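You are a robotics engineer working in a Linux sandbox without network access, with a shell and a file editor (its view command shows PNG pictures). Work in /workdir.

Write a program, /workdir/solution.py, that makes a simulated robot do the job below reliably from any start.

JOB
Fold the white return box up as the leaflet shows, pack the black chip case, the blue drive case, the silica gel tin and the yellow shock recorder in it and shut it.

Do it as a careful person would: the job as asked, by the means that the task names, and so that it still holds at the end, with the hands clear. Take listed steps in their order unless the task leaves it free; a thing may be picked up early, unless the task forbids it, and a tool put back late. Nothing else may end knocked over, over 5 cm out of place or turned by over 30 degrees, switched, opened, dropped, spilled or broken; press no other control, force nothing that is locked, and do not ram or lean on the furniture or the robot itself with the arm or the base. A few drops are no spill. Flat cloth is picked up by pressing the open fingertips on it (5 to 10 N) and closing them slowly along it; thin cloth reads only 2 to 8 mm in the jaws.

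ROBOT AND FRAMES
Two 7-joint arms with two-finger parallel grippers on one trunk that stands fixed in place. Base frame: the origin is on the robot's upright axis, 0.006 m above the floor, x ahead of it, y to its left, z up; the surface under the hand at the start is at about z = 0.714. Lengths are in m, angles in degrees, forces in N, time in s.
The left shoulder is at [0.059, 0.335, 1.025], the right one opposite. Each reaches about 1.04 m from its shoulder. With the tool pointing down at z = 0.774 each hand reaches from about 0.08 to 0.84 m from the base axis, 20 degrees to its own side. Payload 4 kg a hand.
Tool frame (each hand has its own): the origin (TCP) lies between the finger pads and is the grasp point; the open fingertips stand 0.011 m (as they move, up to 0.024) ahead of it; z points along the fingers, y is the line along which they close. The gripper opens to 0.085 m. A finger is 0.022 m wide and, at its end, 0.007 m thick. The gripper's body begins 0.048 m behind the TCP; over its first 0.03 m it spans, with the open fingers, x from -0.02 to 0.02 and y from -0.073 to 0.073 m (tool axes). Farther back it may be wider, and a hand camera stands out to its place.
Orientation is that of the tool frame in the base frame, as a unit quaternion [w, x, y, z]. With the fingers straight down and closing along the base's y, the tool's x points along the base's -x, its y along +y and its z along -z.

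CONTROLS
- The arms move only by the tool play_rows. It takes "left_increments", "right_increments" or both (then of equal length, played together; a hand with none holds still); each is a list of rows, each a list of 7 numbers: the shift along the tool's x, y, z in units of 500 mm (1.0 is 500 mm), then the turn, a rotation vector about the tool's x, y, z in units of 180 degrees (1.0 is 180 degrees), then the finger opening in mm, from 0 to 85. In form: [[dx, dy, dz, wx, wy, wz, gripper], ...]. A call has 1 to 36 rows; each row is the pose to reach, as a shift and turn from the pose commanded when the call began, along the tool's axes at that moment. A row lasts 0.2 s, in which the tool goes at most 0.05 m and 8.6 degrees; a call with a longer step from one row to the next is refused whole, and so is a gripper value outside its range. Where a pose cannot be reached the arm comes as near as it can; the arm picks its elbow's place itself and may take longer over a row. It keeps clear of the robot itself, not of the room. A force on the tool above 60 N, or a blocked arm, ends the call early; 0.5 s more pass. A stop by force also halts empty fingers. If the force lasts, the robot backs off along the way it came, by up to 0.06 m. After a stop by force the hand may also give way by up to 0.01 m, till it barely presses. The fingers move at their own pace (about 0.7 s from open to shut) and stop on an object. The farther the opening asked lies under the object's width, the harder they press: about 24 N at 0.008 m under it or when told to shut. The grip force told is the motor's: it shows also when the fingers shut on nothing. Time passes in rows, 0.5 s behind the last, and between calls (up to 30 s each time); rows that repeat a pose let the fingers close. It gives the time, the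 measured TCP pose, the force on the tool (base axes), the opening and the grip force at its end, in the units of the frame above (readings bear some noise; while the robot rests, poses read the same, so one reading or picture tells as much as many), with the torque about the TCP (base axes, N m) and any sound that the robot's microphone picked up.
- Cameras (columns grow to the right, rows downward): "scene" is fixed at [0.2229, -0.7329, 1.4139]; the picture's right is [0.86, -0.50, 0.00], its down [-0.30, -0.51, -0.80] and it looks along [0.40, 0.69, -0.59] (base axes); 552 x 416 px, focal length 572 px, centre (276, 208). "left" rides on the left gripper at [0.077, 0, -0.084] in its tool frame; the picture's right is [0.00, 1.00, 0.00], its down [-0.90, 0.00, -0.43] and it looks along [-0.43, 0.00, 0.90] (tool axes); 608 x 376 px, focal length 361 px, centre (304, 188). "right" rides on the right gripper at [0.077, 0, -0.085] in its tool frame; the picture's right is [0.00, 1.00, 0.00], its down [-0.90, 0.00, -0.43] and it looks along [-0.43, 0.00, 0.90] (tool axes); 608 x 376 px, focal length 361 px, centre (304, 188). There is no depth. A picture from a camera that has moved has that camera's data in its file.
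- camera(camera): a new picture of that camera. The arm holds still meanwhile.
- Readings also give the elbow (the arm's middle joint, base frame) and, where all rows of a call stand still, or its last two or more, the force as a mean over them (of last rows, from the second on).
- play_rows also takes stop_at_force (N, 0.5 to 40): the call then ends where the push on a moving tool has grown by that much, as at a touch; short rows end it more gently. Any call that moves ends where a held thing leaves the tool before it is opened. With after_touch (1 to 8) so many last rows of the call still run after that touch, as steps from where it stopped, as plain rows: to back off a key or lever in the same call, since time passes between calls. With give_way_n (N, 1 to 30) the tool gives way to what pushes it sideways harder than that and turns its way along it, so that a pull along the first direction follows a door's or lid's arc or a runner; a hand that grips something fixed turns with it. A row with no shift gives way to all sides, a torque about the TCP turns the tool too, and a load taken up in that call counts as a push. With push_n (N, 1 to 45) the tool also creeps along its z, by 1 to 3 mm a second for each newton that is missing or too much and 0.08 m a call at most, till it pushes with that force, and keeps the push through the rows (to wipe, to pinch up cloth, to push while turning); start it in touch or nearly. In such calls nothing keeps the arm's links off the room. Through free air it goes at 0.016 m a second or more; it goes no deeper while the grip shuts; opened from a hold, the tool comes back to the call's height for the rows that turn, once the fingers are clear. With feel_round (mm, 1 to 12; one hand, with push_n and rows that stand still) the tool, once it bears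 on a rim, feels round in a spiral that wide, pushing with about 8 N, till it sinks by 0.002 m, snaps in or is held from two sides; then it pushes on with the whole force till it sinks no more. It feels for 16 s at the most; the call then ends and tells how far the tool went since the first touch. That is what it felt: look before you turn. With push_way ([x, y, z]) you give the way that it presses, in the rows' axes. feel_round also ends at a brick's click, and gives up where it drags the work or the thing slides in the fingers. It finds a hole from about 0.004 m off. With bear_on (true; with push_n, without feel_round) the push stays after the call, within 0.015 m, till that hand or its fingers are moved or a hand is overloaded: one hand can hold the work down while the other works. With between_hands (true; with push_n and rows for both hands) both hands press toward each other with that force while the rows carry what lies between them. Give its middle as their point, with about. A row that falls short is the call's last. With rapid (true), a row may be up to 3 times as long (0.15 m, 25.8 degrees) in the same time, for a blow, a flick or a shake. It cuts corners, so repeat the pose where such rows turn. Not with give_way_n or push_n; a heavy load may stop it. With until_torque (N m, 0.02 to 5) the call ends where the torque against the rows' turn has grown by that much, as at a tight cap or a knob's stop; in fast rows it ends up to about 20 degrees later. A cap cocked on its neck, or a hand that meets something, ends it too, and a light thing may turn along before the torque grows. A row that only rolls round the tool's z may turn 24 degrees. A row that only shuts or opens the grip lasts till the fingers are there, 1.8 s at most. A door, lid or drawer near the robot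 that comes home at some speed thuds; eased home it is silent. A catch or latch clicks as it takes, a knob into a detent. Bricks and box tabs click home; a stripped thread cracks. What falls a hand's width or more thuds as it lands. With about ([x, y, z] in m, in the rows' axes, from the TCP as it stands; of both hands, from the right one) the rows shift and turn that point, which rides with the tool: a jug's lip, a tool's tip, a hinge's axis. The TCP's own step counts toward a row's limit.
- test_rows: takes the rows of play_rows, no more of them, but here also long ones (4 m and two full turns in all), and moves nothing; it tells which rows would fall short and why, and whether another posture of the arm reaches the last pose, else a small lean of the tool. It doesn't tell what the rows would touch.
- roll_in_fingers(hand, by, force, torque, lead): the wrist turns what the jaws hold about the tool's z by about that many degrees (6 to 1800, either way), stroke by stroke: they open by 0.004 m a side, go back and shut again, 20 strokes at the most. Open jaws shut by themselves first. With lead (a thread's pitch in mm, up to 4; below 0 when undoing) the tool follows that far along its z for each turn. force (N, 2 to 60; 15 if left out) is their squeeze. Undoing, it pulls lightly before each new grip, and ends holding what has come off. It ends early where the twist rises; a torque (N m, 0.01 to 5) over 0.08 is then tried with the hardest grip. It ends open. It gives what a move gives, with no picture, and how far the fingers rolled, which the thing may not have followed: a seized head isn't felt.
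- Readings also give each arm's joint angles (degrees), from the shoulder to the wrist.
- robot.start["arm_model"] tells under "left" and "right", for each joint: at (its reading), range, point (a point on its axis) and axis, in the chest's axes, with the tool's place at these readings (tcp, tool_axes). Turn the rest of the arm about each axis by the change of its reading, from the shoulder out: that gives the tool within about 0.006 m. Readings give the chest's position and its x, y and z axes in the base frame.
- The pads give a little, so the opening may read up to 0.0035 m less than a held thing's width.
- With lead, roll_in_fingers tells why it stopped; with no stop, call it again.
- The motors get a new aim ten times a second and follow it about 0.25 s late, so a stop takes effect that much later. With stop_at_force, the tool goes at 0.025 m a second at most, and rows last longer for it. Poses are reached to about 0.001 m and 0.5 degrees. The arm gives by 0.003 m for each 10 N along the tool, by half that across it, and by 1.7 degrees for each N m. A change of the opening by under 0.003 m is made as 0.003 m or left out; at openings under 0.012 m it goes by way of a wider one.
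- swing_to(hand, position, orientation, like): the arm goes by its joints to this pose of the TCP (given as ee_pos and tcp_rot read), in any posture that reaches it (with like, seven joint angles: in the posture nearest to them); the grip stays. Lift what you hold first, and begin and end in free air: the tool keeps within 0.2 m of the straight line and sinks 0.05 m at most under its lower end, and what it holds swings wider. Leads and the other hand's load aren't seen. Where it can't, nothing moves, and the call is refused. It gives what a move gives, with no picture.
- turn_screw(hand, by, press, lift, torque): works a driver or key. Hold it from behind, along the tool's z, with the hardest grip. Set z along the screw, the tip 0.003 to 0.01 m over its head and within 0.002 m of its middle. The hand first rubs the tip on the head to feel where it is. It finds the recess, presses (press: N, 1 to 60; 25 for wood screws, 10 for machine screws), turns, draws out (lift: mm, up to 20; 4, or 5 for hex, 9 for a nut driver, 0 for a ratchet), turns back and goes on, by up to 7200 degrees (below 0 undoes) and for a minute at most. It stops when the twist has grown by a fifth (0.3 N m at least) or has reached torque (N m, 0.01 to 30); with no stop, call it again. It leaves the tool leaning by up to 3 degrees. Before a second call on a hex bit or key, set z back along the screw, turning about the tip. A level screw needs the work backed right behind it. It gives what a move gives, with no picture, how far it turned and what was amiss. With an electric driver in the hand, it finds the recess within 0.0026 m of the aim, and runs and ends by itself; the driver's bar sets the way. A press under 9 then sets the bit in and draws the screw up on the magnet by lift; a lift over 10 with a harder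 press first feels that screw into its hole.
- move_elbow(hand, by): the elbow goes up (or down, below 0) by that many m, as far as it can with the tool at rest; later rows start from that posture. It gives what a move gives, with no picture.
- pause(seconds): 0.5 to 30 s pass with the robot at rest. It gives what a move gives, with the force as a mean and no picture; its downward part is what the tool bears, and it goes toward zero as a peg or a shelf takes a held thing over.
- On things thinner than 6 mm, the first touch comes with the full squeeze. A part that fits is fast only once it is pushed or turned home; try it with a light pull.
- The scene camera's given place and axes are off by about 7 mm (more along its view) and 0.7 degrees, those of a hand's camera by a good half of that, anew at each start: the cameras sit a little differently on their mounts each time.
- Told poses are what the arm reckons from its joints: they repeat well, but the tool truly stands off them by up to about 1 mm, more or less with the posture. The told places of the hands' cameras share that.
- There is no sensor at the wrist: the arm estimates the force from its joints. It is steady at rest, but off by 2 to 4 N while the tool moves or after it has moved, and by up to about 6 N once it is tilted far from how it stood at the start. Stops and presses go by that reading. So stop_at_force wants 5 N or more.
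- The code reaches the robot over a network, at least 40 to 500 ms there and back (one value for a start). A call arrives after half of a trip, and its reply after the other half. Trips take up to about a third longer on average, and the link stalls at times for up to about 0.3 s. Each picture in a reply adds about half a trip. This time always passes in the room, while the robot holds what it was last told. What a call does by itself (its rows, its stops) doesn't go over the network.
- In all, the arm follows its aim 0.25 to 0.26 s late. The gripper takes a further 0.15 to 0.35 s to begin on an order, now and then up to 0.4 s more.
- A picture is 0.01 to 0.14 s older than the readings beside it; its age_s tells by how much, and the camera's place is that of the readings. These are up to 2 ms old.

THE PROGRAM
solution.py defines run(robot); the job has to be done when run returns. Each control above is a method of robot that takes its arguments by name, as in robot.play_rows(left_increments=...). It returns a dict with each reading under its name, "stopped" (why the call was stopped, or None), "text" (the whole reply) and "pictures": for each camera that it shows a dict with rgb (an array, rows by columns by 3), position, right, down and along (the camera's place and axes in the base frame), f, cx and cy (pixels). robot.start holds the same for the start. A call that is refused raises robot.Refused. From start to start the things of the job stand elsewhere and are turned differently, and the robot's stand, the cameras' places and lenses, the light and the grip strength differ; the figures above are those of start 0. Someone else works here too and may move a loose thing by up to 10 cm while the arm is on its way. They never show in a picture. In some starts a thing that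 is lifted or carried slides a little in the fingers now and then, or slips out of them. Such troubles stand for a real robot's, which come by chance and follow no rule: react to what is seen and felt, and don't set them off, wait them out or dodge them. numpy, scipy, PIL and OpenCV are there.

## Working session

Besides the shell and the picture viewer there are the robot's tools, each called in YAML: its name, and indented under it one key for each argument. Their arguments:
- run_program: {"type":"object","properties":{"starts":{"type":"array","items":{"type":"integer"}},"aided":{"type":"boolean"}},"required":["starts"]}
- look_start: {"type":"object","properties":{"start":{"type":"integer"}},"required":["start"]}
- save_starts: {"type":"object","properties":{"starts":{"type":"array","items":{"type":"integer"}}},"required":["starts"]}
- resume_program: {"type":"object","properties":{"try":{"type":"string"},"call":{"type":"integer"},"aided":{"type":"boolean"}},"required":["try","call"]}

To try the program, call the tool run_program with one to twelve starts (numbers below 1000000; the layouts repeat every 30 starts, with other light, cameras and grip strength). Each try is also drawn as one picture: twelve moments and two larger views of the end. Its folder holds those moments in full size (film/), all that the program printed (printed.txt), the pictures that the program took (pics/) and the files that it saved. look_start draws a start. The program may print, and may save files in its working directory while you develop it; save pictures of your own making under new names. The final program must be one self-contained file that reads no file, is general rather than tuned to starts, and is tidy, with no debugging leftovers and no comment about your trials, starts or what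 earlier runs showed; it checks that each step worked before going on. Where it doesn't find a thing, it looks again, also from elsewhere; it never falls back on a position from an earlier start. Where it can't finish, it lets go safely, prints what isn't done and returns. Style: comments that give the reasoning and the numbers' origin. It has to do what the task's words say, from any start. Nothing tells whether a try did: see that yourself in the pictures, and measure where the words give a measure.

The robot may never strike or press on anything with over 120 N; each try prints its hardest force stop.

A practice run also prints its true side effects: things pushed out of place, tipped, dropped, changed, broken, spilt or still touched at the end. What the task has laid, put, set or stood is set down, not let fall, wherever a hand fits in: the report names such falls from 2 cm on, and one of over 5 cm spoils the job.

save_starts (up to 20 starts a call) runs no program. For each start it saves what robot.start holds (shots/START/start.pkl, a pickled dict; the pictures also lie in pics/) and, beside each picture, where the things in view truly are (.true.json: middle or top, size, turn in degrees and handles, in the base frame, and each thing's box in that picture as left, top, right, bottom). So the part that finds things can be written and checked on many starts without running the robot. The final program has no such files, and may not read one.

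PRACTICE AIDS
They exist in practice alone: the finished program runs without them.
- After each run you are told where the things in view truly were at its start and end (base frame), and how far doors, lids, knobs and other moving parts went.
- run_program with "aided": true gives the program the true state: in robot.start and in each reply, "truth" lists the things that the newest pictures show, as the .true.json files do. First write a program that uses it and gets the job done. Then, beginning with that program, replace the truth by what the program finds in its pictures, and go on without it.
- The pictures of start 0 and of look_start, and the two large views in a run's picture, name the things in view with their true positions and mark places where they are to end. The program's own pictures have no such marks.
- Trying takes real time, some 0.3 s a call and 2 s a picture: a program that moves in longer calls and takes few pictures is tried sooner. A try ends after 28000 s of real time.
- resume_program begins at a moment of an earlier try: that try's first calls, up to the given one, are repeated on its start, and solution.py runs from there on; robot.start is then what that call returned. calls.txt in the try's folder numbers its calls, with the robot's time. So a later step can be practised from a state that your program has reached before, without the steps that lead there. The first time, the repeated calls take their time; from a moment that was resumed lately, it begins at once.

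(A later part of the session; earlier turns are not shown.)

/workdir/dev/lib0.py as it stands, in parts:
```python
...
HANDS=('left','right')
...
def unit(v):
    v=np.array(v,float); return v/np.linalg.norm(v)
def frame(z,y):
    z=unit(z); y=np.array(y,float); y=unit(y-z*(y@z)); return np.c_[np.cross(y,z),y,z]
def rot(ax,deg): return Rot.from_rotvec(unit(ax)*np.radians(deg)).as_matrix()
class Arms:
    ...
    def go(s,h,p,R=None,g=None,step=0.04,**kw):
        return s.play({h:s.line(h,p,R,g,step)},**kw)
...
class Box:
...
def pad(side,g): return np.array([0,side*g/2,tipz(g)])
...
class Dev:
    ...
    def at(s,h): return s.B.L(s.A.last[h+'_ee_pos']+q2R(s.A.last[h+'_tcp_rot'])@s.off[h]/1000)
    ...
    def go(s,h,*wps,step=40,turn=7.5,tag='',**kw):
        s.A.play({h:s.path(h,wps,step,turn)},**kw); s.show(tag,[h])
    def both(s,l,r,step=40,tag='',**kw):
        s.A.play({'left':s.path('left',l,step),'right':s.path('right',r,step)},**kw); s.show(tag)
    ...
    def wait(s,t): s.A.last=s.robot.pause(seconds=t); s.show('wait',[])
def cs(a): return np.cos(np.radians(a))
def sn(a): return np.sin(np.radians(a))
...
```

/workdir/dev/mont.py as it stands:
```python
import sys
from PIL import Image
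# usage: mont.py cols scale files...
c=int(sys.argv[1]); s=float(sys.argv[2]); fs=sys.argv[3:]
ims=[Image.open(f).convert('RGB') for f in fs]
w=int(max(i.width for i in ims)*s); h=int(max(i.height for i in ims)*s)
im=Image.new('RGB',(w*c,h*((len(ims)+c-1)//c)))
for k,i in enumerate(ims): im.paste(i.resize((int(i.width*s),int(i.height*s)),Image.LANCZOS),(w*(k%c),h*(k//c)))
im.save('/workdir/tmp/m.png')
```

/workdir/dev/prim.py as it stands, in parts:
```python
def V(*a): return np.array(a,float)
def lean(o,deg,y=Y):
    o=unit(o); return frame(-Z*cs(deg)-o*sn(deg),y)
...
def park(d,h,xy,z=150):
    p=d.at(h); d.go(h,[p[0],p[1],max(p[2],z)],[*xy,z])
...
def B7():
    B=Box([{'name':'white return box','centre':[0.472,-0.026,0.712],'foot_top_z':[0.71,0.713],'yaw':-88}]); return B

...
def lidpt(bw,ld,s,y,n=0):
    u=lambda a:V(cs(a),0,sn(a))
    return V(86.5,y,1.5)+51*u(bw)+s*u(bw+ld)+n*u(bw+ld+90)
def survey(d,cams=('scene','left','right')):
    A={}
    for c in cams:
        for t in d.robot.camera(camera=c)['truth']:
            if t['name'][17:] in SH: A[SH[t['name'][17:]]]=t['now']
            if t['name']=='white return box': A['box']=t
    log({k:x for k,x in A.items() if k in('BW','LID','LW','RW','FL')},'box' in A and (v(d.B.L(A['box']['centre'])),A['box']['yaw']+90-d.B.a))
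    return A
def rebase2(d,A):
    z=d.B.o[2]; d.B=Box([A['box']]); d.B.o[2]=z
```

```bash
cd /workdir; cut -c1-220 runs/043_start7/log.txt; tail -5 runs/043_start7/calls.txt; ls runs/043_start7/pics | grep scene.png | tr '\n' ' '
```

```text
resume 392.0 392.0
393s  l:[43.1 111.9 155.0] F[1 -2 1] g0 box[-1 2 2]1/0 RFE=90 LW=4 WT=93 FW=90 RS=90 LID=25 LS=92 LBE=94  
{'LW': 3.5, 'LID': 25.4, 'FL': 0.0, 'RW': 0.0} ('[-1 2 2]', 1.0)
404s wait IW=87 LFE=90 RBE=95  
{'LW': 3.5, 'LID': 25.6, 'FL': 0.0, 'RW': 0.0} ('[-1 2 2]', 1.0)
407s  l:[158.7 134.5 146.2] F[1 -1 -0] g0 LW=2 LID=14 BW=60  
408s  l:[169.2 203.6 145.8] F[-0 -1 -0] g0 box[0 2 2]1/0 BW=40 LID=10  
410s wait  
{'LW': 1.5, 'BW': 40.3, 'LID': 10.3, 'FL': 0.0, 'RW': 0.0} ('[0 2 2]', 1.0)
411s  l:[194.3 128.4 117.5] F[0 0 -0] g70 box[0 0 2]0/0  
414s  l:[88.3 127.5 180.0] F[1 1 -0] g20 LID=15 BW=76  
{'LW': 1.5, 'FL': 0.0, 'LID': 15.3, 'BW': 75.8, 'RW': 0.0} ('[0 0 2]', 0.0)
415s pinch l:[97.5 128.1 180.3] F[1 1 -1] g3  
{'LW': 0.3, 'FL': 0.0, 'LID': 16.3} ('[0 0 2]', 0.0)
417s  r:[-84.8 -65.3 33.2] F[0 1 0] g30  
419s  r:[-0.3 -230.2 200.7] F[-0 1 -1] g30 LID=17  
{'LW': 0.4, 'FL': 0.0, 'LID': 17.0, 'RW': 0.0, 'BW': 74.4} ('[0 0 2]', 0.0)
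425s  r:[30.1 -229.6 229.9] F[0 0 -1] g30 box[1 -1 2]0/0  
427s  r:[97.8 -128.9 179.7] F[0 2 1] g50  
429s pinch r:[97.5 -128.8 179.5] F[-0 1 -0] g3  
{'RW': -0.2, 'LW': 0.2, 'FL': 0.0, 'LID': 17.3, 'BW': 74.3} ('[1 -1 2]', 0.0)
432s  l:[68.2 107.8 179.4] F[1 4 2] g3 r:[67.7 -108.4 179.0] F[0 -3 -0] g3 box[-1 0 2]0/0 RW=69 LW=70 BW=73  
435s  l:[73.9 74.9 179.8] F[1 2 3] g3 box[-2 0 2]0/0 LW=133 LID=20  
436s  l:[76.6 72.1 179.7] F[1 4 3] g3 box[-2 -1 2]0/0 LW=139 FL=-10  
436s  l:[79.7 69.3 179.9] F[0 4 1] g3 LW=146 FL=-21  
437s  l:[81.9 67.2 180.0] F[1 4 2] g3 box[-2 -2 2]0/0 LW=151 FL=-32  
{'RW': 70.2, 'LW': 151.2, 'FL': -31.8, 'LID': 18.9, 'BW': 72.1} ('[-2 -2 2]', 0.0)
453s wait  
456s  l:[68.7 107.8 179.9] F[2 3 4] g3 box[-4 1 2]-1/0 LW=71 FL=-16 BW=71  
458s  r:[72.7 -76.2 179.0] F[-2 -5 1] g3 box[-5 1 2]-1/0 RW=132  
459s  r:[75.3 -73.5 178.8] F[-1 -4 1] g3 RW=139  
460s  r:[78.5 -71.1 179.1] F[-3 -5 -0] g3 RW=146 FL=-21  
461s  r:[81.5 -69.2 179.0] F[-5 -5 1] g3 box[-5 2 2]-1/0 RW=151 FL=-32  
{'RW': 151.4, 'LW': 71.5, 'FL': -31.9, 'LID': 20.3, 'BW': 70.2} ('[-5 2 2]', -1.0)
477s wait  
479s  r:[66.2 -93.4 178.9] F[1 -2 -0] g3 box[-5 -1 2]0/0 RW=98 FL=-16  
480s  r:[65.8 -91.9 179.1] F[0 0 -0] g24 box[-5 -2 2]0/0 RW=91  
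481s  r:[22.5 -86.2 208.1] F[-0 1 -0] g24  
{'LW': 70.0, 'RW': 90.6, 'FL': -16.4, 'LID': 21.0, 'BW': 69.7} ('[-5 -2 2]', 0.0)
486s  r:[-59.8 -199.9 219.8] F[-0 1 -1] g24  
489s  l:[66.0 91.1 179.6] F[1 1 3] g3 box[-2 -2 2]0/0 LW=97  
{'LW': 97.4, 'FL': -16.4, 'LID': 19.9, 'BW': 71.1, 'RW': 90.6} ('[-2 -2 2]', 0.0)
492s  r:[-83.8 -65.5 35.1] F[0 0 0] g36 box[0 0 2]1/0  
494s pinch r:[-83.6 -65.9 35.2] F[1 1 2] g10 box[0 0 2]0/0  
495s  r:[-83.5 -65.9 35.2] F[-1 -0 15] g10  
498s  l:[66.0 92.2 179.2] F[0 0 2] g24 box[-2 -2 2]0/0 LW=91 LID=10 BW=38  
498s  l:[23.0 86.5 207.2] F[0 -0 1] g24  
502s  l:[100.1 100.4 299.6] F[2 -0 1] g24  
{'BW': 37.7, 'LW': 90.8, 'FL': -16.4, 'RW': 90.6} ('[-2 -2 2]', 0.0)
245 498.4 s play_rows
246 501.8 s play_rows
247 501.9 s camera
248 502.0 s camera
249 502.1 s camera
225_scene.png 229_scene.png 235_scene.png 240_scene.png 244_scene.png 249_scene.png 255_scene.png 263_scene.png 273_scene.png 280_scene.png 285_scene.png 294_scene.png 
```

```bash
cd /workdir; grep -n " 47[6-9]\.\| 48[01]\." runs/043_start7/calls.txt; python3 - <<'E'
s=open('dev/prim.py').read()
s=s.replace("""    A={}
    for c in cams:""","""    A=KNOWN
    for c in cams:""").replace("def survey","KNOWN={}\ndef survey")
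open('dev/prim.py','w').write(s)
E
cat > dev/e19.py <<'E'
def main(robot):
    d=Dev(robot,B7()); d.B=Box([{'name':'white return box','centre':[0.467,-0.021,0.712],'foot_top_z':[0.71,0.713],'yaw':-87}])
    def W(k,a,s=130,g=0,r=32,gam=25,bw=72,ld=20,n=0):
        p=lidpt(bw,ld,s,k*96.7,n)
        U=V(cs(92),0,sn(92)); N=V(-U[2],0,U[0])
        Q=rot(U,k*a)
        return (p+Q@(k*r*Y),Q@frame(-U*cs(gam)-k*Y*sn(gam),k*N),g,pad(0,0))
    h='left'
    d.go('right',*[W(-1,a) for a in (91,84,77)])
    d.go(h,*[W(1,a) for a in (77,84,91,98)])
    d.go(h,*[W(1,98,130,24)]*3); d.go(h,W(1,98,160,24,75))
    d.go('left',([60,80,290],rot(Z,90)@D))
    A=survey(d); bw,ld=A['BW'],A['LID']
    def Fl(a,r,g,y=35):
        t=bw+ld+a; U=V(cs(t),0,sn(t)); N=V(-U[2],0,U[0])
        return (lidpt(bw,ld,163.3,y)+r*U,frame(-U,N),g,pad(0,0))
    keep=d.B; rebase2(d,A)
    d.go(h,Fl(-5,75,60),Fl(-5,10,60)); d.go(h,*[Fl(-5,10,0)]*5,tag='pinch'); survey(d)
    now=d.B; d.B=keep; h='right'
    d.go(h,*[W(-1,84,130,26)]*3); d.go(h,W(-1,84,160,26,80))
    d.go('right',*[([-60,-200,220],rot(Z,a)@D) for a in (180,90)])
    d.B=now
    A=survey(d); rebase2(d,A)
    R=lean(-Y,40,-X); c=V(-83,-66,35)
    d.go(h,(c-70*R[:,2],R,36,pad(0,0)),c-20*R[:,2],c-10*R[:,2],c)
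    d.go(h,(c,None,0),c,c,c,tag='pinch'); d.go(h,c-6*Z,step=3)
    h='left'; b0,l0=A['BW'],A['LID']; P=[]
    for t in np.linspace(0,1,12):
        bw=b0+(48-b0)*t; ld=l0+(12-l0)*t; P.append(Fl(-5+65*t,10,0))
    d.go(h,*P); survey(d)
    d.go(h,*[Fl(a,10,0) for a in np.arange(67,110,7)]); survey(d); d.wait(10)
    d.go(h,*[Fl(a,10,0) for a in np.arange(102,60,-7)]); d.go(h,*[Fl(63,10,24)]*3); d.go(h,Fl(63,70,24)); 
    A=survey(d); rebase2(d,A); bw,ld=A['BW'],A['LID']
    L=lean(Y,45,-X)
    d.go(h,[60,180,260],(lidpt(bw,ld,60,150,-30),L,0),lidpt(bw,ld,60,78,-30))
    P=lambda t:lidpt(bw+(90-bw)*t,ld+(25-ld)*t,60,78,np.interp(t,[0,0.5],[-30,-8.5]))
    d.go(h,*[P(t) for t in np.linspace(0,1,10)]); survey(d)
    d.go(h,*[lidpt(90,a,60,78,-8.5) for a in (30,35,40,45)]); survey(d)
E
cat runs/043_start7/state.txt dev/lib0.py dev/prim.py dev/e19.py > solution.py
```

```text
229:229 476.7 s pause
230:230 478.9 s play_rows
231:231 480.5 s play_rows
232:232 481.4 s play_rows
233:233 481.5 s camera
234:234 481.6 s camera
235:235 481.8 s camera
```

resume_program:
  try: "043_start7"
  call: 230
  aided: true

```text
start 7: the program ran to its end; ended at 535 s after 46 calls; force stops 0; side effects: rb box front is still touched; rb box inner is still touched; rb box lid is still touched; picture: runs/044_start7/film.png
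truly, at the start (base frame, m): white return box middle [0.472, -0.026, 0.712], turned -88.0 degrees; black chip case middle [0.285, -0.227, 0.719], turned 82.0 degrees; white return box inside top [0.474, -0.026, 0.713], turned -88.0 degrees; blue drive case middle [0.394, -0.236, 0.719], turned -150.0 degrees; silica gel tin middle [0.53, -0.228, 0.719], turned -90.0 degrees; yellow shock recorder middle [0.636, -0.23, 0.719], turned 154.0 degrees; folded blue t-shirt middle [0.446, -0.462, 0.74], turned -92.0 degrees; folded blue t-shirt middle [0.464, -0.458, 0.719], turned -95.0 degrees; white return box front wall middle [0.36, -0.03, 0.712], turned to -0.0 degrees (shut 90.0, open 0.0); white return box wall top middle [0.331, -0.031, 0.712], turned to -0.0 degrees (shut 90.0, open 0.0); white return box inner wall middle [0.302, -0.032, 0.712], turned to -0.0 degrees (shut 90.0, open 0.0); white return box left front ear middle [0.355, 0.097, 0.712], turned to -0.0 degrees (shut 90.0, open 0.0); white return box left side middle [0.467, 0.101, 0.712], turned to 0.0 degrees (shut 90.0, open 0.0); white return box right front ear middle [0.364, -0.157, 0.712], turned to -0.0 degrees (shut 90.0, open 0.0); return box leaflet middle [0.807, -0.439, 0.843], turned -96.0 degrees; white return box right side middle [0.476, -0.153, 0.712], turned to 0.0 degrees (shut 90.0, open 0.0)
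truly, at the end (base frame, m): white return box middle [0.461, -0.019, 0.712], turned -86.0 degrees; yellow shock recorder middle [0.497, -0.061, 0.722], turned -177.0 degrees; white return box right front ear middle [0.383, -0.097, 0.737], turned to 89.6 degrees (shut 90.0, open 0.0); white return box left lid wing middle [0.47, 0.079, 0.814], turned to 90.7 degrees (shut 90.0, open 0.0); white return box wall top middle [0.378, -0.025, 0.763], turned to 91.7 degrees (shut 90.0, open 0.0); white return box front wall middle [0.375, -0.025, 0.738], turned to 89.6 degrees (shut 90.0, open 0.0); white return box inner wall middle [0.381, -0.024, 0.738], turned to 88.8 degrees (shut 90.0, open 0.0); white return box right side middle [0.469, -0.12, 0.738], turned to 90.0 degrees (shut 90.0, open 0.0); white return box lid middle [0.494, -0.016, 0.825], turned to 40.0 degrees (shut 90.0, open 0.0); white return box left back ear middle [0.537, 0.06, 0.737], turned to 94.5 degrees (shut 90.0, open 0.0); white return box left side middle [0.454, 0.082, 0.738], turned to 91.4 degrees (shut 90.0, open 0.0); white return box right lid wing middle [0.484, -0.117, 0.815], turned to 82.1 degrees (shut 90.0, open 0.0); white return box back wall middle [0.547, -0.012, 0.738], turned to 90.7 degrees (shut 90.0, open 0.0); white return box lid flap middle [0.42, -0.021, 0.881], turned to 63.4 degrees (shut 90.0, open 0.0); white return box left front ear middle [0.373, 0.047, 0.737], turned to 89.6 degrees (shut 90.0, open 0.0); folded blue t-shirt middle [0.464, -0.458, 0.719], turned -95.0 degrees
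truly, parts that move: white return box front wall turns from 90 (shut) to 0 (open) degrees: -0 at the start, -0 to 90.5 on the way, 89.6 at the end; white return box wall top turns from 90 (shut) to 0 (open) degrees: -0 at the start, -0 to 93.2 on the way, 91.7 at the end; white return box inner wall turns from 90 (shut) to 0 (open) degrees: -0 at the start, -0 to 88.9 on the way, 88.8 at the end; white return box left front ear turns from 90 (shut) to 0 (open) degrees: -0 at the start, -0 to 89.6 on the way, 89.6 at the end; white return box left side turns from 90 (shut) to 0 (open) degrees: 0 at the start, 0 to 91.5 on the way, 91.4 at the end; white return box right front ear turns from 90 (shut) to 0 (open) degrees: -0 at the start, -0 to 90 on the way, 89.6 at the end; white return box right side turns from 90 (shut) to 0 (open) degrees: 0 at the start, 0 to 90 on the way, 90 at the end; white return box left lid wing turns from 90 (shut) to 0 (open) degrees: 3.7 at the start, 0.2 to 151.7 on the way, 90.7 at the end
```

```bash
cd /workdir; cut -c1-220 runs/044_start7/log.txt;  ls runs/044_start7/pics | grep scene.png | tr '\n' ' '
```

```text
resume 478.9 478.9
480s  r:[66.3 -104.5 179.1] F[1 -2 0] g3 box[-6 -1 2]0/0 RW=77 LW=70 FL=-16 LID=21 RBE=95 LBE=94 RS=90 LS=92 BW=69 RFE=90  
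482s  l:[65.4 92.3 179.1] F[-0 4 5] g3 LW=98 WT=92  
484s  l:[65.0 92.4 179.5] F[0 1 1] g24 box[-5 0 2]0/0 LW=91 LID=19 BW=71  
485s  l:[22.6 85.5 207.7] F[3 2 -1] g24 box[-5 -1 2]0/0  
488s  l:[60.0 79.7 289.7] F[1 -0 -0] g24  
{'RW': 77.3, 'FL': -16.4, 'LID': 19.3, 'LW': 90.8, 'BW': 71.2} ('[-5 -1 2]', 0.0)
490s  l:[102.0 33.8 223.4] F[2 -0 2] g60 box[0 0 2]0/0 IW=87  
493s pinch l:[102.2 34.2 223.1] F[2 -0 2] g3 box[0 1 2]0/0 FL=-5  
{'RW': 77.2, 'FL': -5.4, 'LID': 19.5, 'LW': 90.8, 'BW': 71.1} ('[0 1 2]', 0.0)
494s  r:[66.0 -100.0 179.4] F[0 -0 0] g26 box[-5 -1 2]0/0 RW=82  
495s  r:[16.1 -105.0 207.2] F[1 0 -0] g26 box[-5 0 2]0/0  
499s  r:[-59.9 -199.5 220.2] F[0 0 -0] g26  
{'RW': 82.1, 'FL': -5.5, 'LID': 18.9, 'LW': 90.8, 'BW': 71.6} ('[0 1 2]', 0.0)
502s  r:[-83.9 -65.7 35.1] F[1 1 0] g36 box[1 -0 2]0/0 FW=90  
504s pinch r:[-83.6 -65.5 35.3] F[1 1 -1] g10 box[0 0 2]0/0  
505s  r:[-83.5 -65.4 35.3] F[-1 -1 13] g10  
509s  l:[196.9 33.7 190.0] F[1 -2 3] g3 FL=59 LID=14  
{'RW': 82.1, 'FL': 58.8, 'LID': 14.3, 'LW': 90.8, 'BW': 46.4} ('[0 0 2]', 0.0)
511s  l:[192.2 35.4 182.4] F[-2 2 2] g3 box[1 1 2]0/0 FL=108 BW=46  
{'RW': 82.1, 'FL': 108.0, 'LID': 14.8, 'LW': 90.7, 'BW': 45.6} ('[1 1 2]', 0.0)
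522s wait  
524s  l:[196.3 34.5 189.6] F[4 0 2] g3 FL=66 LID=16  
525s  l:[196.7 34.8 188.6] F[3 0 1] g24 FL=64 LID=11  
526s  l:[164.0 35.4 239.5] F[3 1 -1] g24 BW=44  
{'RW': 82.1, 'FL': 63.4, 'LID': 11.1, 'LW': 90.7, 'BW': 43.7} ('[1 1 2]', 0.0)
530s  l:[181.9 78.0 68.2] F[-1 2 1] g0 box[1 -0 2]0/0  
533s  l:[69.8 78.8 111.0] F[3 1 -1] g0 box[0 1 2]0/0 LID=25 BW=91  
{'RW': 82.1, 'FL': 63.4, 'LID': 25.4, 'LW': 90.7, 'BW': 90.6} ('[-1 1 2]', 1.0)
535s  l:[52.6 78.5 102.5] F[5 2 0] g0 box[-2 1 2]1/0 LID=40 LFE=90  
{'RW': 82.1, 'FL': 63.4, 'LID': 40.0, 'LW': 90.7, 'BW': 90.7} ('[-2 1 2]', 1.0)
287_scene.png 292_scene.png 298_scene.png 305_scene.png 309_scene.png 316_scene.png 321_scene.png 325_scene.png 
```

```bash
cd /workdir; tail -4 runs/044_start7/calls.txt
cat > dev/e20.py <<'E'
def main(robot):
    d=Dev(robot,B7()); d.B=Box([{'name':'white return box','centre':[0.461,-0.019,0.712],'foot_top_z':[0.71,0.713],'yaw':-86}])
    h='right'; p=d.at(h); R=lean(-Y,40,-X)
    d.go(h,(p,None,30),p,p); d.go(h,p-60*R[:,2],([-30,-200,130],lean(-Y,45,-X),0)); A=survey(d); rebase2(d,A); bw,ld=A['BW'],A['LID']
    d.go(h,lidpt(bw,ld,125,-130,34),lidpt(bw,ld,125,-101,34),lidpt(bw,ld,125,-101,34),step=8)
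    d.go(h,lidpt(bw,ld,125,-150,34))
    h='left'
    for a in (45,50,55,60,65,70,74):
        d.go(h,lidpt(90,a,60,78,-8.5)); survey(d,('right',))
    survey(d)
E
cat runs/044_start7/state.txt dev/lib0.py dev/prim.py dev/e20.py > solution.py
```

```text
273 534.7 s play_rows
274 534.8 s camera
275 534.9 s camera
276 535.0 s camera
```

resume_program:
  try: "044_start7"
  call: 273
  aided: true

```text
start 7: the program ran to its end; ended at 549 s after 24 calls; force stops 0; side effects: rb box lid is still touched; picture: runs/045_start7/film.png
truly, at the start (base frame, m): white return box middle [0.472, -0.026, 0.712], turned -88.0 degrees; black chip case middle [0.285, -0.227, 0.719], turned 82.0 degrees; white return box inside top [0.474, -0.026, 0.713], turned -88.0 degrees; blue drive case middle [0.394, -0.236, 0.719], turned -150.0 degrees; silica gel tin middle [0.53, -0.228, 0.719], turned -90.0 degrees; yellow shock recorder middle [0.636, -0.23, 0.719], turned 154.0 degrees; folded blue t-shirt middle [0.446, -0.462, 0.74], turned -92.0 degrees; folded blue t-shirt middle [0.464, -0.458, 0.719], turned -95.0 degrees; white return box front wall middle [0.36, -0.03, 0.712], turned to -0.0 degrees (shut 90.0, open 0.0); white return box wall top middle [0.331, -0.031, 0.712], turned to -0.0 degrees (shut 90.0, open 0.0); white return box inner wall middle [0.302, -0.032, 0.712], turned to -0.0 degrees (shut 90.0, open 0.0); white return box left front ear middle [0.355, 0.097, 0.712], turned to -0.0 degrees (shut 90.0, open 0.0); white return box left side middle [0.467, 0.101, 0.712], turned to 0.0 degrees (shut 90.0, open 0.0); white return box right front ear middle [0.364, -0.157, 0.712], turned to -0.0 degrees (shut 90.0, open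 0.0); return box leaflet middle [0.807, -0.439, 0.843], turned -96.0 degrees; white return box right side middle [0.476, -0.153, 0.712], turned to 0.0 degrees (shut 90.0, open 0.0)
truly, at the end (base frame, m): white return box middle [0.444, -0.021, 0.712], turned -81.0 degrees; black chip case middle [0.408, 0.016, 0.722], turned 8.0 degrees; silica gel tin middle [0.42, -0.068, 0.722], turned -81.0 degrees; white return box left lid wing middle [0.429, 0.075, 0.777], turned to 90.7 degrees (shut 90.0, open 0.0); white return box left side middle [0.428, 0.079, 0.738], turned to 91.4 degrees (shut 90.0, open 0.0); white return box lid middle [0.455, -0.019, 0.794], turned to 66.6 degrees (shut 90.0, open 0.0); white return box right lid wing middle [0.459, -0.116, 0.777], turned to 90.6 degrees (shut 90.0, open 0.0); white return box back wall middle [0.529, -0.007, 0.738], turned to 90.6 degrees (shut 90.0, open 0.0); white return box right side middle [0.46, -0.121, 0.738], turned to 90.0 degrees (shut 90.0, open 0.0); white return box left front ear middle [0.35, 0.037, 0.737], turned to 89.6 degrees (shut 90.0, open 0.0); white return box right front ear middle [0.373, -0.105, 0.737], turned to 89.6 degrees (shut 90.0, open 0.0); white return box lid flap middle [0.365, -0.033, 0.812], turned to 63.3 degrees (shut 90.0, open 0.0); white return box wall top middle [0.362, -0.034, 0.763], turned to 90.2 degrees (shut 90.0, open 0.0); white return box inner wall middle [0.365, -0.033, 0.738], turned to 89.0 degrees (shut 90.0, open 0.0); white return box right back ear middle [0.535, -0.08, 0.737], turned to 94.7 degrees (shut 90.0, open 0.0); white return box front wall middle [0.358, -0.034, 0.738], turned to 89.4 degrees (shut 90.0, open 0.0)
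truly, parts that move: white return box front wall turns from 90 (shut) to 0 (open) degrees: -0 at the start, -0 to 89.8 on the way, 89.4 at the end; white return box wall top turns from 90 (shut) to 0 (open) degrees: -0 at the start, -0 to 91.8 on the way, 90.2 at the end; white return box inner wall turns from 90 (shut) to 0 (open) degrees: -0 at the start, -0 to 89 on the way, 89 at the end; white return box left front ear turns from 90 (shut) to 0 (open) degrees: -0 at the start, -0 to 89.6 on the way, 89.6 at the end; white return box left side turns from 90 (shut) to 0 (open) degrees: 0 at the start, 0 to 91.5 on the way, 91.4 at the end; white return box right front ear turns from 90 (shut) to 0 (open) degrees: -0 at the start, -0 to 89.6 on the way, 89.6 at the end; white return box right side turns from 90 (shut) to 0 (open) degrees: 0 at the start, 0 to 90 on the way, 90 at the end; white return box right lid wing turns from 90 (shut) to 0 (open) degrees: 98.5 at the start, 77.2 to 99.5 on the way, 90.6 at the end
```

```bash
cd /workdir; cut -c1-220 runs/045_start7/log.txt;  ls runs/045_start7/pics | grep .png | tail -12| tr '\n' ' '
```

```text
resume 534.7 534.7
536s  r:[-83.7 -65.5 35.0] F[1 1 0] g30 box[-2 0 2]0/0 RFE=90 LW=91 WT=90 IW=89 FW=90 RS=90 LID=40 LBE=94 LS=91 RW=82  
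538s  r:[-29.9 -200.5 129.9] F[1 2 -1] g0 box[-3 0 2]0/0 BW=91 FL=63  
{'LW': 90.7, 'LID': 39.7, 'RW': 82.1, 'BW': 90.6, 'FL': 63.4} ('[-3 0 2]', 0.0)
541s  r:[-20.9 -101.4 126.3] F[0 -1 -1] g0 box[-1 0 2]1/0 RW=100 RBE=95 LFE=90  
542s  r:[-20.8 -150.0 126.3] F[1 2 -0] g0 RW=91  
543s  l:[49.8 78.1 101.3] F[0 2 -0] g0 box[-11 -0 2]4/0 LID=33  
{'LW': 90.7, 'LID': 32.8, 'RW': 90.6, 'BW': 90.6, 'FL': 63.3} ('[-11 -0 2]', 4.0)
544s  l:[46.6 77.5 98.3] F[1 1 2] g0 box[-12 -1 2]4/0 LID=36  
{'LW': 90.7, 'LID': 35.7, 'RW': 90.6, 'BW': 90.6, 'FL': 63.3} ('[-12 -1 2]', 4.0)
545s  l:[42.4 78.6 94.1] F[-0 1 3] g0 box[-14 -1 2]5/0 LID=39  
{'LW': 90.7, 'LID': 39.4, 'RW': 90.6, 'BW': 90.6, 'FL': 63.3} ('[-14 -1 2]', 5.0)
546s  l:[39.1 78.1 90.6] F[-0 -1 4] g0 LID=45  
{'LW': 90.7, 'LID': 45.4, 'RW': 90.6, 'BW': 90.6, 'FL': 63.3} ('[-14 -1 2]', 5.0)
547s  l:[35.7 78.1 86.1] F[1 -1 3] g0 LID=53  
{'LW': 90.7, 'LID': 52.7, 'RW': 90.6, 'BW': 90.6, 'FL': 63.3} ('[-14 -1 2]', 5.0)
548s  l:[32.9 77.8 82.0] F[-1 -1 3] g0 LID=60  
{'LW': 90.7, 'LID': 59.7, 'RW': 90.6, 'BW': 90.6, 'FL': 63.3} ('[-14 -1 2]', 5.0)
548s  l:[30.3 77.7 77.3] F[-0 -2 4] g0 LID=67  
{'LW': 90.7, 'LID': 66.6, 'RW': 90.6, 'BW': 90.6, 'FL': 63.3} ('[-14 -1 2]', 5.0)
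{'LW': 90.7, 'LID': 66.6, 'RW': 90.6, 'BW': 90.6, 'FL': 63.3} ('[-14 -1 2]', 5.0)
331_left.png 332_right.png 336_right.png 338_right.png 340_right.png 342_right.png 344_right.png 346_right.png 348_right.png 349_scene.png 350_left.png 351_right.png 
```

```bash
cd /workdir; cd runs/045_start7/pics; python3 /workdir/dev/mont.py 2 1 349_scene.png 350_left.png 351_right.png; tail -5 ../calls.txt
```

```text
293 548.5 s play_rows
294 548.6 s camera
295 548.7 s camera
296 548.8 s camera
297 548.9 s camera
```

View /workdir/tmp/m.png

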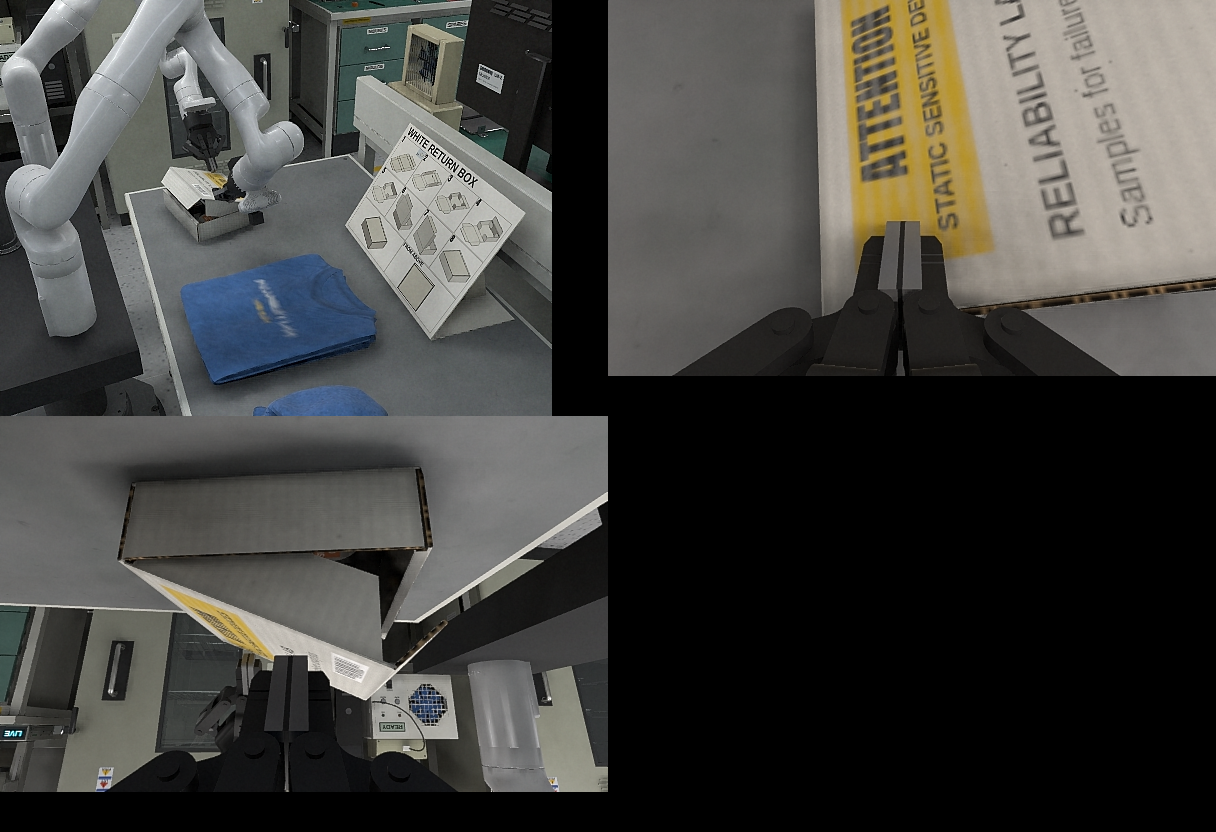

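```bash
cd /workdir; 
cat > dev/e21.py <<'E'
def main(robot):
    d=Dev(robot,B7()); d.B=Box([{'name':'white return box','centre':[0.444,-0.021,0.712],'foot_top_z':[0.71,0.713],'yaw':-81}])
    u=lambda a:V(cs(a),0,sn(a))
    Fp=lambda ld,f,r:lidpt(90,ld,163.3,0)+r*u(90+ld+f)-1.5*u(180+ld+f)
    h='right'; R=frame(unit([0.15,0.3,-1]),-X); lead=pad(0,0)+[0,-7,0]
    d.go(h,[-100,-150,150],(Fp(67,63,24)+50*Z,R,0,lead)); d.go(h,Fp(68,63,24)+3*Z,step=10); survey(d)
    h='left'; p=d.at(h); L=lean(Y,25,-X); leadL=pad(0,0)+[0,7,0]
    d.go(h,p+[5,0,25],step=8); survey(d)
    d.go(h,([105,0,100],L,0,leadL),[105,0,42]); d.go(h,[88,0,42],step=5); survey(d)
    e={'left':0*X,'right':0*X}
    for ld,f in ((69,72),(70,82),(71,92),(71,100),(71,102),(75,102),(79,101),(81,98)):
        T={'left':V(88,0,42),'right':Fp(ld,f,24)+3*Z}
        d.both([T['left']+e['left']],[T['right']+e['right']],step=3)
        for h in HANDS: e[h]=e[h]+(T[h]-d.at(h))*[1,0,0]
    survey(d)
E
cat runs/045_start7/state.txt dev/lib0.py dev/prim.py dev/e21.py > solution.py
```

```text
(no output)
```

resume_program:
  try: "045_start7"
  call: 293
  aided: true

```text
start 7: the program ran to its end; ended at 568 s after 25 calls; force stops 0; side effects: rb box roll is still touched; rb box back is still touched; rb box flap is still touched; picture: runs/046_start7/film.png
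truly, at the start (base frame, m): white return box middle [0.472, -0.026, 0.712], turned -88.0 degrees; black chip case middle [0.285, -0.227, 0.719], turned 82.0 degrees; white return box inside top [0.474, -0.026, 0.713], turned -88.0 degrees; blue drive case middle [0.394, -0.236, 0.719], turned -150.0 degrees; silica gel tin middle [0.53, -0.228, 0.719], turned -90.0 degrees; yellow shock recorder middle [0.636, -0.23, 0.719], turned 154.0 degrees; folded blue t-shirt middle [0.446, -0.462, 0.74], turned -92.0 degrees; folded blue t-shirt middle [0.464, -0.458, 0.719], turned -95.0 degrees; white return box front wall middle [0.36, -0.03, 0.712], turned to -0.0 degrees (shut 90.0, open 0.0); white return box wall top middle [0.331, -0.031, 0.712], turned to -0.0 degrees (shut 90.0, open 0.0); white return box inner wall middle [0.302, -0.032, 0.712], turned to -0.0 degrees (shut 90.0, open 0.0); white return box left front ear middle [0.355, 0.097, 0.712], turned to -0.0 degrees (shut 90.0, open 0.0); white return box left side middle [0.467, 0.101, 0.712], turned to 0.0 degrees (shut 90.0, open 0.0); white return box right front ear middle [0.364, -0.157, 0.712], turned to -0.0 degrees (shut 90.0, open 0.0); return box leaflet middle [0.807, -0.439, 0.843], turned -96.0 degrees; white return box right side middle [0.476, -0.153, 0.712], turned to 0.0 degrees (shut 90.0, open 0.0)
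truly, at the end (base frame, m): white return box middle [0.443, -0.017, 0.712], turned -79.0 degrees; black chip case middle [0.405, 0.018, 0.722], turned 10.0 degrees; silica gel tin middle [0.419, -0.065, 0.722], turned -79.0 degrees; white return box lid flap middle [0.373, -0.031, 0.772], turned to 109.2 degrees (shut 90.0, open 0.0); white return box wall top middle [0.361, -0.033, 0.763], turned to 90.2 degrees (shut 90.0, open 0.0); white return box back wall middle [0.527, 0.0, 0.738], turned to 90.6 degrees (shut 90.0, open 0.0); white return box front wall middle [0.357, -0.034, 0.738], turned to 89.4 degrees (shut 90.0, open 0.0); white return box inner wall middle [0.364, -0.032, 0.738], turned to 89.0 degrees (shut 90.0, open 0.0); white return box lid middle [0.448, -0.016, 0.778], turned to 78.6 degrees (shut 90.0, open 0.0); white return box right lid wing middle [0.46, -0.112, 0.759], turned to 90.6 degrees (shut 90.0, open 0.0); white return box right side middle [0.462, -0.116, 0.738], turned to 90.0 degrees (shut 90.0, open 0.0); folded blue t-shirt middle [0.464, -0.458, 0.719], turned -95.0 degrees; folded blue t-shirt middle [0.446, -0.462, 0.74], turned -92.0 degrees
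truly, parts that move: white return box front wall turns from 90 (shut) to 0 (open) degrees: -0 at the start, -0 to 89.6 on the way, 89.4 at the end; white return box wall top turns from 90 (shut) to 0 (open) degrees: -0 at the start, -0 to 91.7 on the way, 90.2 at the end; white return box inner wall turns from 90 (shut) to 0 (open) degrees: -0 at the start, -0 to 89 on the way, 89 at the end; white return box left front ear turns from 90 (shut) to 0 (open) degrees: -0 at the start, -0 to 89.6 on the way, 89.6 at the end; white return box left side turns from 90 (shut) to 0 (open) degrees: 0 at the start, 0 to 91.4 on the way, 91.4 at the end; white return box right front ear turns from 90 (shut) to 0 (open) degrees: -0 at the start, -0 to 89.6 on the way, 89.6 at the end; white return box right side turns from 90 (shut) to 0 (open) degrees: 0 at the start, 0 to 90 on the way, 90 at the end; white return box left lid wing turns from 90 (shut) to 0 (open) degrees: 90.7 at the start, 90.7 to 90.7 on the way, 90.7 at the end
```

```bash
cd /workdir; cut -c1-220 runs/046_start7/log.txt;  ls runs/046_start7/pics | grep .png | tail -12| tr '\n' ' '; tail -4 runs/046_start7/calls.txt
```

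```text
resume 548.5 548.5
551s  r:[-83.4 -0.2 153.0] F[2 1 -1] g0 box[0 0 2]0/0 LW=91 FL=63 LBE=94 LS=91 LID=67 BW=91 WT=90 FW=89 IW=89 LFE=90 RFE=90 RW=91 RS=90  
552s  r:[-84.5 -0.9 102.2] F[1 2 2] g0  
{'FL': 63.3, 'LW': 90.7, 'LID': 66.6, 'BW': 90.6, 'RW': 90.6} ('[0 0 2]', 0.0)
554s  l:[56.5 75.4 102.4] F[-1 1 0] g0  
{'FL': 63.2, 'LW': 90.7, 'LID': 66.1, 'BW': 90.6, 'RW': 90.6} ('[0 0 2]', 0.0)
557s  l:[104.7 0.2 42.6] F[1 0 1] g0  
558s  l:[88.0 -0.3 42.6] F[4 1 0] g0 box[-5 1 2]0/0 FL=74 LID=64  
{'FL': 74.4, 'LW': 90.7, 'LID': 64.4, 'BW': 90.6, 'RW': 90.6} ('[-5 1 2]', 0.0)
560s  l:[88.1 -0.6 42.6] F[4 0 0] g0 r:[-83.1 -0.1 97.2] F[-2 2 2] g0 FL=82  
561s  l:[88.4 -0.4 42.6] F[5 0 0] g0 r:[-79.7 -0.4 92.1] F[-4 0 3] g0 FL=94 LID=67  
562s  l:[89.6 -0.0 42.9] F[7 1 -0] g0 r:[-77.2 0.1 86.8] F[-5 1 3] g0 box[-4 1 2]0/0 FL=101 LID=69  
563s  l:[89.9 1.0 42.7] F[10 0 -2] g0 r:[-75.4 0.4 86.3] F[-8 1 3] g0 box[-4 2 2]1/0 FL=107  
564s  l:[90.1 1.4 42.7] F[12 1 -2] g0 r:[-73.1 0.7 85.7] F[-10 -0 3] g0 FL=119  
565s  l:[90.7 2.5 42.7] F[15 1 -3] g0 r:[-76.3 0.9 74.4] F[-13 2 6] g0 box[-3 2 2]1/0 FL=115 LID=73  
567s  l:[91.9 3.9 43.0] F[19 2 -3] g0 r:[-78.2 1.6 62.8] F[-15 -0 6] g0 box[-2 3 2]1/0 FL=111 LID=77  
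568s  l:[92.2 5.8 43.1] F[25 2 -2] g0 r:[-78.8 1.5 57.7] F[-21 -0 8] g0 box[-0 4 2]2/0 LID=79  
{'FL': 109.2, 'LW': 90.7, 'LID': 78.6, 'BW': 90.6, 'RW': 90.6} ('[-0 4 2]', 2.0)
352_scene.png 353_left.png 354_right.png 356_scene.png 357_left.png 358_right.png 361_scene.png 362_left.png 363_right.png 372_scene.png 373_left.png 374_right.png 315 567.7 s play_rows
316 567.8 s camera
317 567.9 s camera
318 568.0 s camera
```

```bash
cd /workdir; 
cat > dev/e22.py <<'E'
def main(robot):
    d=Dev(robot,B7()); d.B=Box([{'name':'white return box','centre':[0.444,-0.021,0.712],'foot_top_z':[0.71,0.713],'yaw':-81}])
    d.both([[92,2,42]],[[-84,1,59]],step=3); survey(d)
    d.both([[100,2,42]],[[-95,1,62]],step=3); survey(d); d.wait(3); A=survey(d); rebase2(d,A)
    park(d,'right',(-100,-200))
    h='left'
    d.go(h,[100,0,110],([-55,0,110],None,0,pad(0,0)),[-55,0,85])
    for z in (75,68,61,55,50,45): d.go(h,[-55,0,z],step=3); survey(d,('right',))
    d.wait(3)
    d.go(h,[-55,0,65],step=3); park(d,'left',(0,200)); survey(d); d.wait(10); survey(d)
E
cat runs/046_start7/state.txt dev/lib0.py dev/prim.py dev/e22.py > solution.py
```

```text
(no output)
```

resume_program:
  try: "046_start7"
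  call: 315
  aided: true

```text
start 7: the program ran to its end; ended at 607 s after 36 calls; force stops 0; side effects: none; picture: runs/047_start7/film.png
truly, at the start (base frame, m): white return box middle [0.472, -0.026, 0.712], turned -88.0 degrees; black chip case middle [0.285, -0.227, 0.719], turned 82.0 degrees; white return box inside top [0.474, -0.026, 0.713], turned -88.0 degrees; blue drive case middle [0.394, -0.236, 0.719], turned -150.0 degrees; silica gel tin middle [0.53, -0.228, 0.719], turned -90.0 degrees; yellow shock recorder middle [0.636, -0.23, 0.719], turned 154.0 degrees; folded blue t-shirt middle [0.446, -0.462, 0.74], turned -92.0 degrees; folded blue t-shirt middle [0.464, -0.458, 0.719], turned -95.0 degrees; white return box front wall middle [0.36, -0.03, 0.712], turned to -0.0 degrees (shut 90.0, open 0.0); white return box wall top middle [0.331, -0.031, 0.712], turned to -0.0 degrees (shut 90.0, open 0.0); white return box inner wall middle [0.302, -0.032, 0.712], turned to -0.0 degrees (shut 90.0, open 0.0); white return box left front ear middle [0.355, 0.097, 0.712], turned to -0.0 degrees (shut 90.0, open 0.0); white return box left side middle [0.467, 0.101, 0.712], turned to 0.0 degrees (shut 90.0, open 0.0); white return box right front ear middle [0.364, -0.157, 0.712], turned to -0.0 degrees (shut 90.0, open 0.0); return box leaflet middle [0.807, -0.439, 0.843], turned -96.0 degrees; white return box right side middle [0.476, -0.153, 0.712], turned to 0.0 degrees (shut 90.0, open 0.0)
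truly, at the end (base frame, m): white return box middle [0.435, -0.02, 0.712], turned -79.0 degrees; black chip case middle [0.398, 0.015, 0.722], turned 10.0 degrees; white return box inside top [0.437, -0.02, 0.713], turned -79.0 degrees; blue drive case middle [0.464, 0.023, 0.722], turned -172.0 degrees; silica gel tin middle [0.412, -0.069, 0.722], turned -79.0 degrees; yellow shock recorder middle [0.476, -0.059, 0.722], turned -171.0 degrees; white return box left lid wing middle [0.491, 0.089, 0.827], turned to 90.1 degrees (shut 90.0, open 0.0); white return box left side middle [0.416, 0.079, 0.738], turned to 91.4 degrees (shut 90.0, open 0.0); white return box right front ear middle [0.366, -0.107, 0.737], turned to 89.6 degrees (shut 90.0, open 0.0); white return box right side middle [0.454, -0.12, 0.738], turned to 90.0 degrees (shut 90.0, open 0.0); white return box left back ear middle [0.503, 0.066, 0.737], turned to 89.5 degrees (shut 90.0, open 0.0); white return box right lid wing middle [0.527, -0.102, 0.827], turned to 90.0 degrees (shut 90.0, open 0.0); white return box lid flap middle [0.506, -0.007, 0.929], turned to -14.7 degrees (shut 90.0, open 0.0); white return box lid middle [0.529, -0.002, 0.829], turned to 56.2 degrees (shut 90.0, open 0.0); white return box wall top middle [0.353, -0.036, 0.763], turned to 90.2 degrees (shut 90.0, open 0.0); white return box front wall middle [0.349, -0.036, 0.738], turned to 89.4 degrees (shut 90.0, open 0.0)
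truly, parts that move: white return box front wall turns from 90 (shut) to 0 (open) degrees: -0 at the start, -0 to 89.5 on the way, 89.4 at the end; white return box wall top turns from 90 (shut) to 0 (open) degrees: -0 at the start, -0 to 90.2 on the way, 90.2 at the end; white return box inner wall turns from 90 (shut) to 0 (open) degrees: -0 at the start, -0 to 89 on the way, 89 at the end; white return box left front ear turns from 90 (shut) to 0 (open) degrees: -0 at the start, -0 to 89.6 on the way, 89.6 at the end; white return box left side turns from 90 (shut) to 0 (open) degrees: 0 at the start, 0 to 91.4 on the way, 91.4 at the end; white return box right front ear turns from 90 (shut) to 0 (open) degrees: -0 at the start, -0 to 89.6 on the way, 89.6 at the end; white return box right side turns from 90 (shut) to 0 (open) degrees: 0 at the start, 0 to 90 on the way, 90 at the end; white return box left lid wing turns from 90 (shut) to 0 (open) degrees: 90.7 at the start, 90.1 to 90.7 on the way, 90.1 at the end
```

```bash
cd /workdir; cut -c1-220 runs/047_start7/log.txt; cd runs/047_start7/pics; python3 /workdir/dev/mont.py 2 0.8 $(ls *.png | tail -3)
```

```text
resume 567.7 567.7
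570s  l:[91.3 1.3 42.9] F[3 1 1] g0 r:[-83.8 1.0 59.6] F[-0 1 0] g0 box[-4 2 2]1/0 FL=92 WT=90 BW=88 FW=89 IW=89 RBE=95 LID=77 LFE=90 RW=91 LW=91 RS=90  
{'FL': 91.9, 'BW': 88.2, 'LID': 77.0, 'RW': 90.6, 'LW': 90.7} ('[-4 2 2]', 1.0)
571s  l:[99.8 1.3 42.7] F[1 2 1] g0 r:[-95.5 0.9 62.9] F[1 1 -0] g0 box[-3 1 2]1/0 BW=84 FL=75 LID=67  
{'FL': 75.0, 'BW': 84.1, 'LID': 66.6, 'RW': 90.6, 'LW': 90.7} ('[-3 2 2]', 1.0)
575s wait box[-3 2 2]1/0 LS=91  
{'FL': 75.1, 'BW': 84.1, 'LID': 66.6, 'RW': 90.6, 'LW': 90.7} ('[-3 2 2]', 1.0)
578s  r:[-100.5 -200.5 150.7] F[1 2 -1] g0 box[-4 -0 2]0/0 BW=75 LID=52 FL=67  
580s  l:[-54.9 0.1 86.0] F[1 0 1] g0 box[-6 0 2]1/0 LID=78 BW=90  
582s  l:[-54.8 -0.1 76.2] F[1 0 2] g0 FL=62 LID=82  
{'FL': 61.6, 'BW': 90.5, 'LID': 82.3, 'RW': 90.6, 'LW': 90.7} ('[-6 0 2]', 1.0)
583s  l:[-55.1 -0.1 69.4] F[0 -1 4] g0 FL=46 LID=85 RFE=90  
{'FL': 46.2, 'BW': 90.5, 'LID': 85.0, 'RW': 90.6, 'LW': 90.7} ('[-6 0 2]', 1.0)
584s  l:[-55.4 -0.1 65.3] F[-0 1 9] g0 FL=30 LID=87  
{'FL': 29.9, 'BW': 90.3, 'LID': 86.9, 'RW': 90.6, 'LW': 90.7} ('[-6 0 2]', 1.0)
585s  l:[-53.6 0.0 60.8] F[1 0 12] g0 FL=1 LID=91 BW=88  
{'FL': 0.7, 'BW': 88.1, 'LID': 90.8, 'RW': 90.6, 'LW': 90.7} ('[-6 0 2]', 1.0)
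586s  l:[-53.4 -0.4 57.2] F[0 2 15] g0 FL=-34 LID=93  
{'FL': -35.4, 'BW': 87.6, 'LID': 92.8, 'RW': 90.6, 'LW': 90.7} ('[-6 0 2]', 1.0)
588s  l:[-53.5 -0.1 52.9] F[1 2 16] g0 FL=-62 LID=95  
{'FL': -62.5, 'BW': 87.6, 'LID': 94.7, 'RW': 90.2, 'LW': 90.7} ('[-6 0 2]', 1.0)
591s wait FL=-67  
593s  l:[-55.5 0.1 65.6] F[1 1 2] g0 FL=-15 LID=90  
596s  l:[-0.4 200.2 151.1] F[-1 -1 0] g0 LID=56 BW=50  
{'FL': -14.7, 'BW': 87.6, 'LID': 56.2, 'RW': 90.0, 'LW': 90.1} ('[-6 0 2]', 1.0)
607s wait LBE=90  
{'FL': -14.7, 'BW': 87.6, 'LID': 56.2, 'RW': 90.0, 'LW': 90.1} ('[-6 0 2]', 1.0)
```

View /workdir/tmp/m.png

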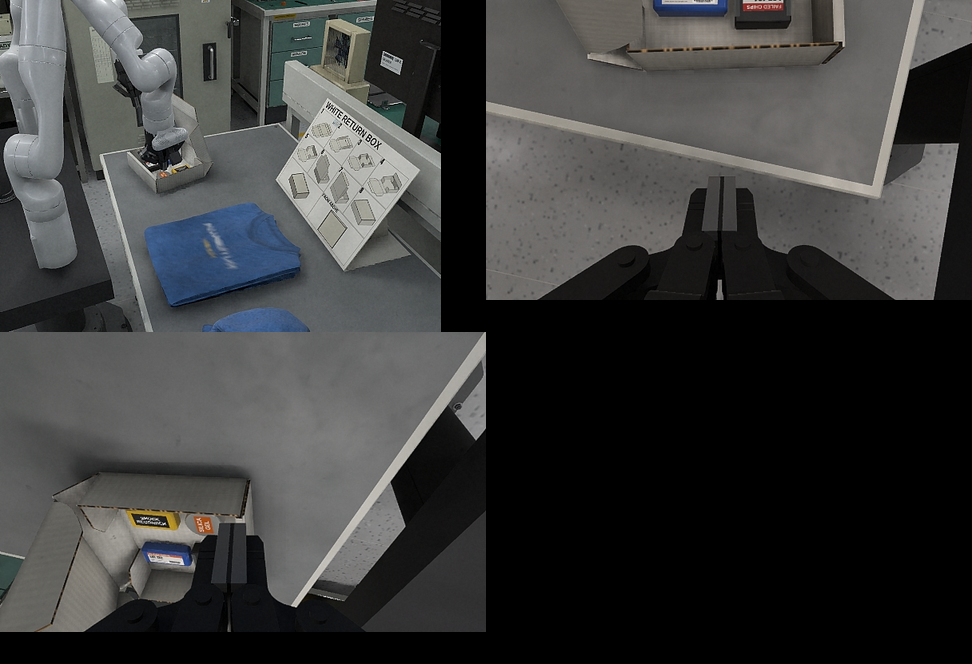

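```bash
cd /workdir; 
cat > dev/e23.py <<'E'
def main(robot):
    d=Dev(robot,B7()); d.B=Box([{'name':'white return box','centre':[0.444,-0.021,0.712],'foot_top_z':[0.71,0.713],'yaw':-81}])
    u=lambda a:V(cs(a),0,sn(a))
    Fp=lambda ld,f,r:lidpt(90,ld,163.3,0)+r*u(90+ld+f)-1.5*u(180+ld+f)
    h='right'; Rt=lambda t:rot(Y,-t)@lean(-Y,0,-X); R=Rt(30); g=50; lead=pad(1,g)
    d.go(h,[-100,-150,150],(Fp(67,63,24)+50*Z,R,g,lead)); d.go(h,Fp(68,63,24),step=10); survey(d)
    h='left'; p=d.at(h); L=lean(Y,25,-X); leadL=pad(0,0)+[0,7,0]
    d.go(h,p+[5,0,25],step=8)
    d.go(h,([110,0,100],L,0,leadL),[110,0,44]); d.go(h,[92,0,44],step=5); survey(d)
    for ld,f,e in ((69,72,1),(70,82,2),(71,92,3),(71,100,4),(75,100,4),(79,100,4),(80.5,98,4)):
        d.both([V(92-e,0,44)],[Fp(ld,f,24)+e*X],step=3)
    survey(d)
    p=d.at('right')
    for t,e in ((22,4),(16,2),(10,0),(5,-2),(0,-4)):
        d.both([V(92-max(e,0),0,44)],[([p[0]+e,0,57],Rt(t))],step=3)
    survey(d)
    for t,z in ((-4,57),(-8,57),(-12,57)): d.go('right',([p[0]-4,0,z],Rt(t))); survey(d)
    d.wait(3)
    d.go('right',[p[0]-4,0,80],step=5); survey(d)
    d.go('left',[110,0,44],step=5); survey(d)
    park(d,'right',(-100,-200)); park(d,'left',(0,200)); survey(d); d.wait(10); survey(d)
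E
cat runs/045_start7/state.txt dev/lib0.py dev/prim.py dev/e23.py > solution.py
```

```text
(no output)
```

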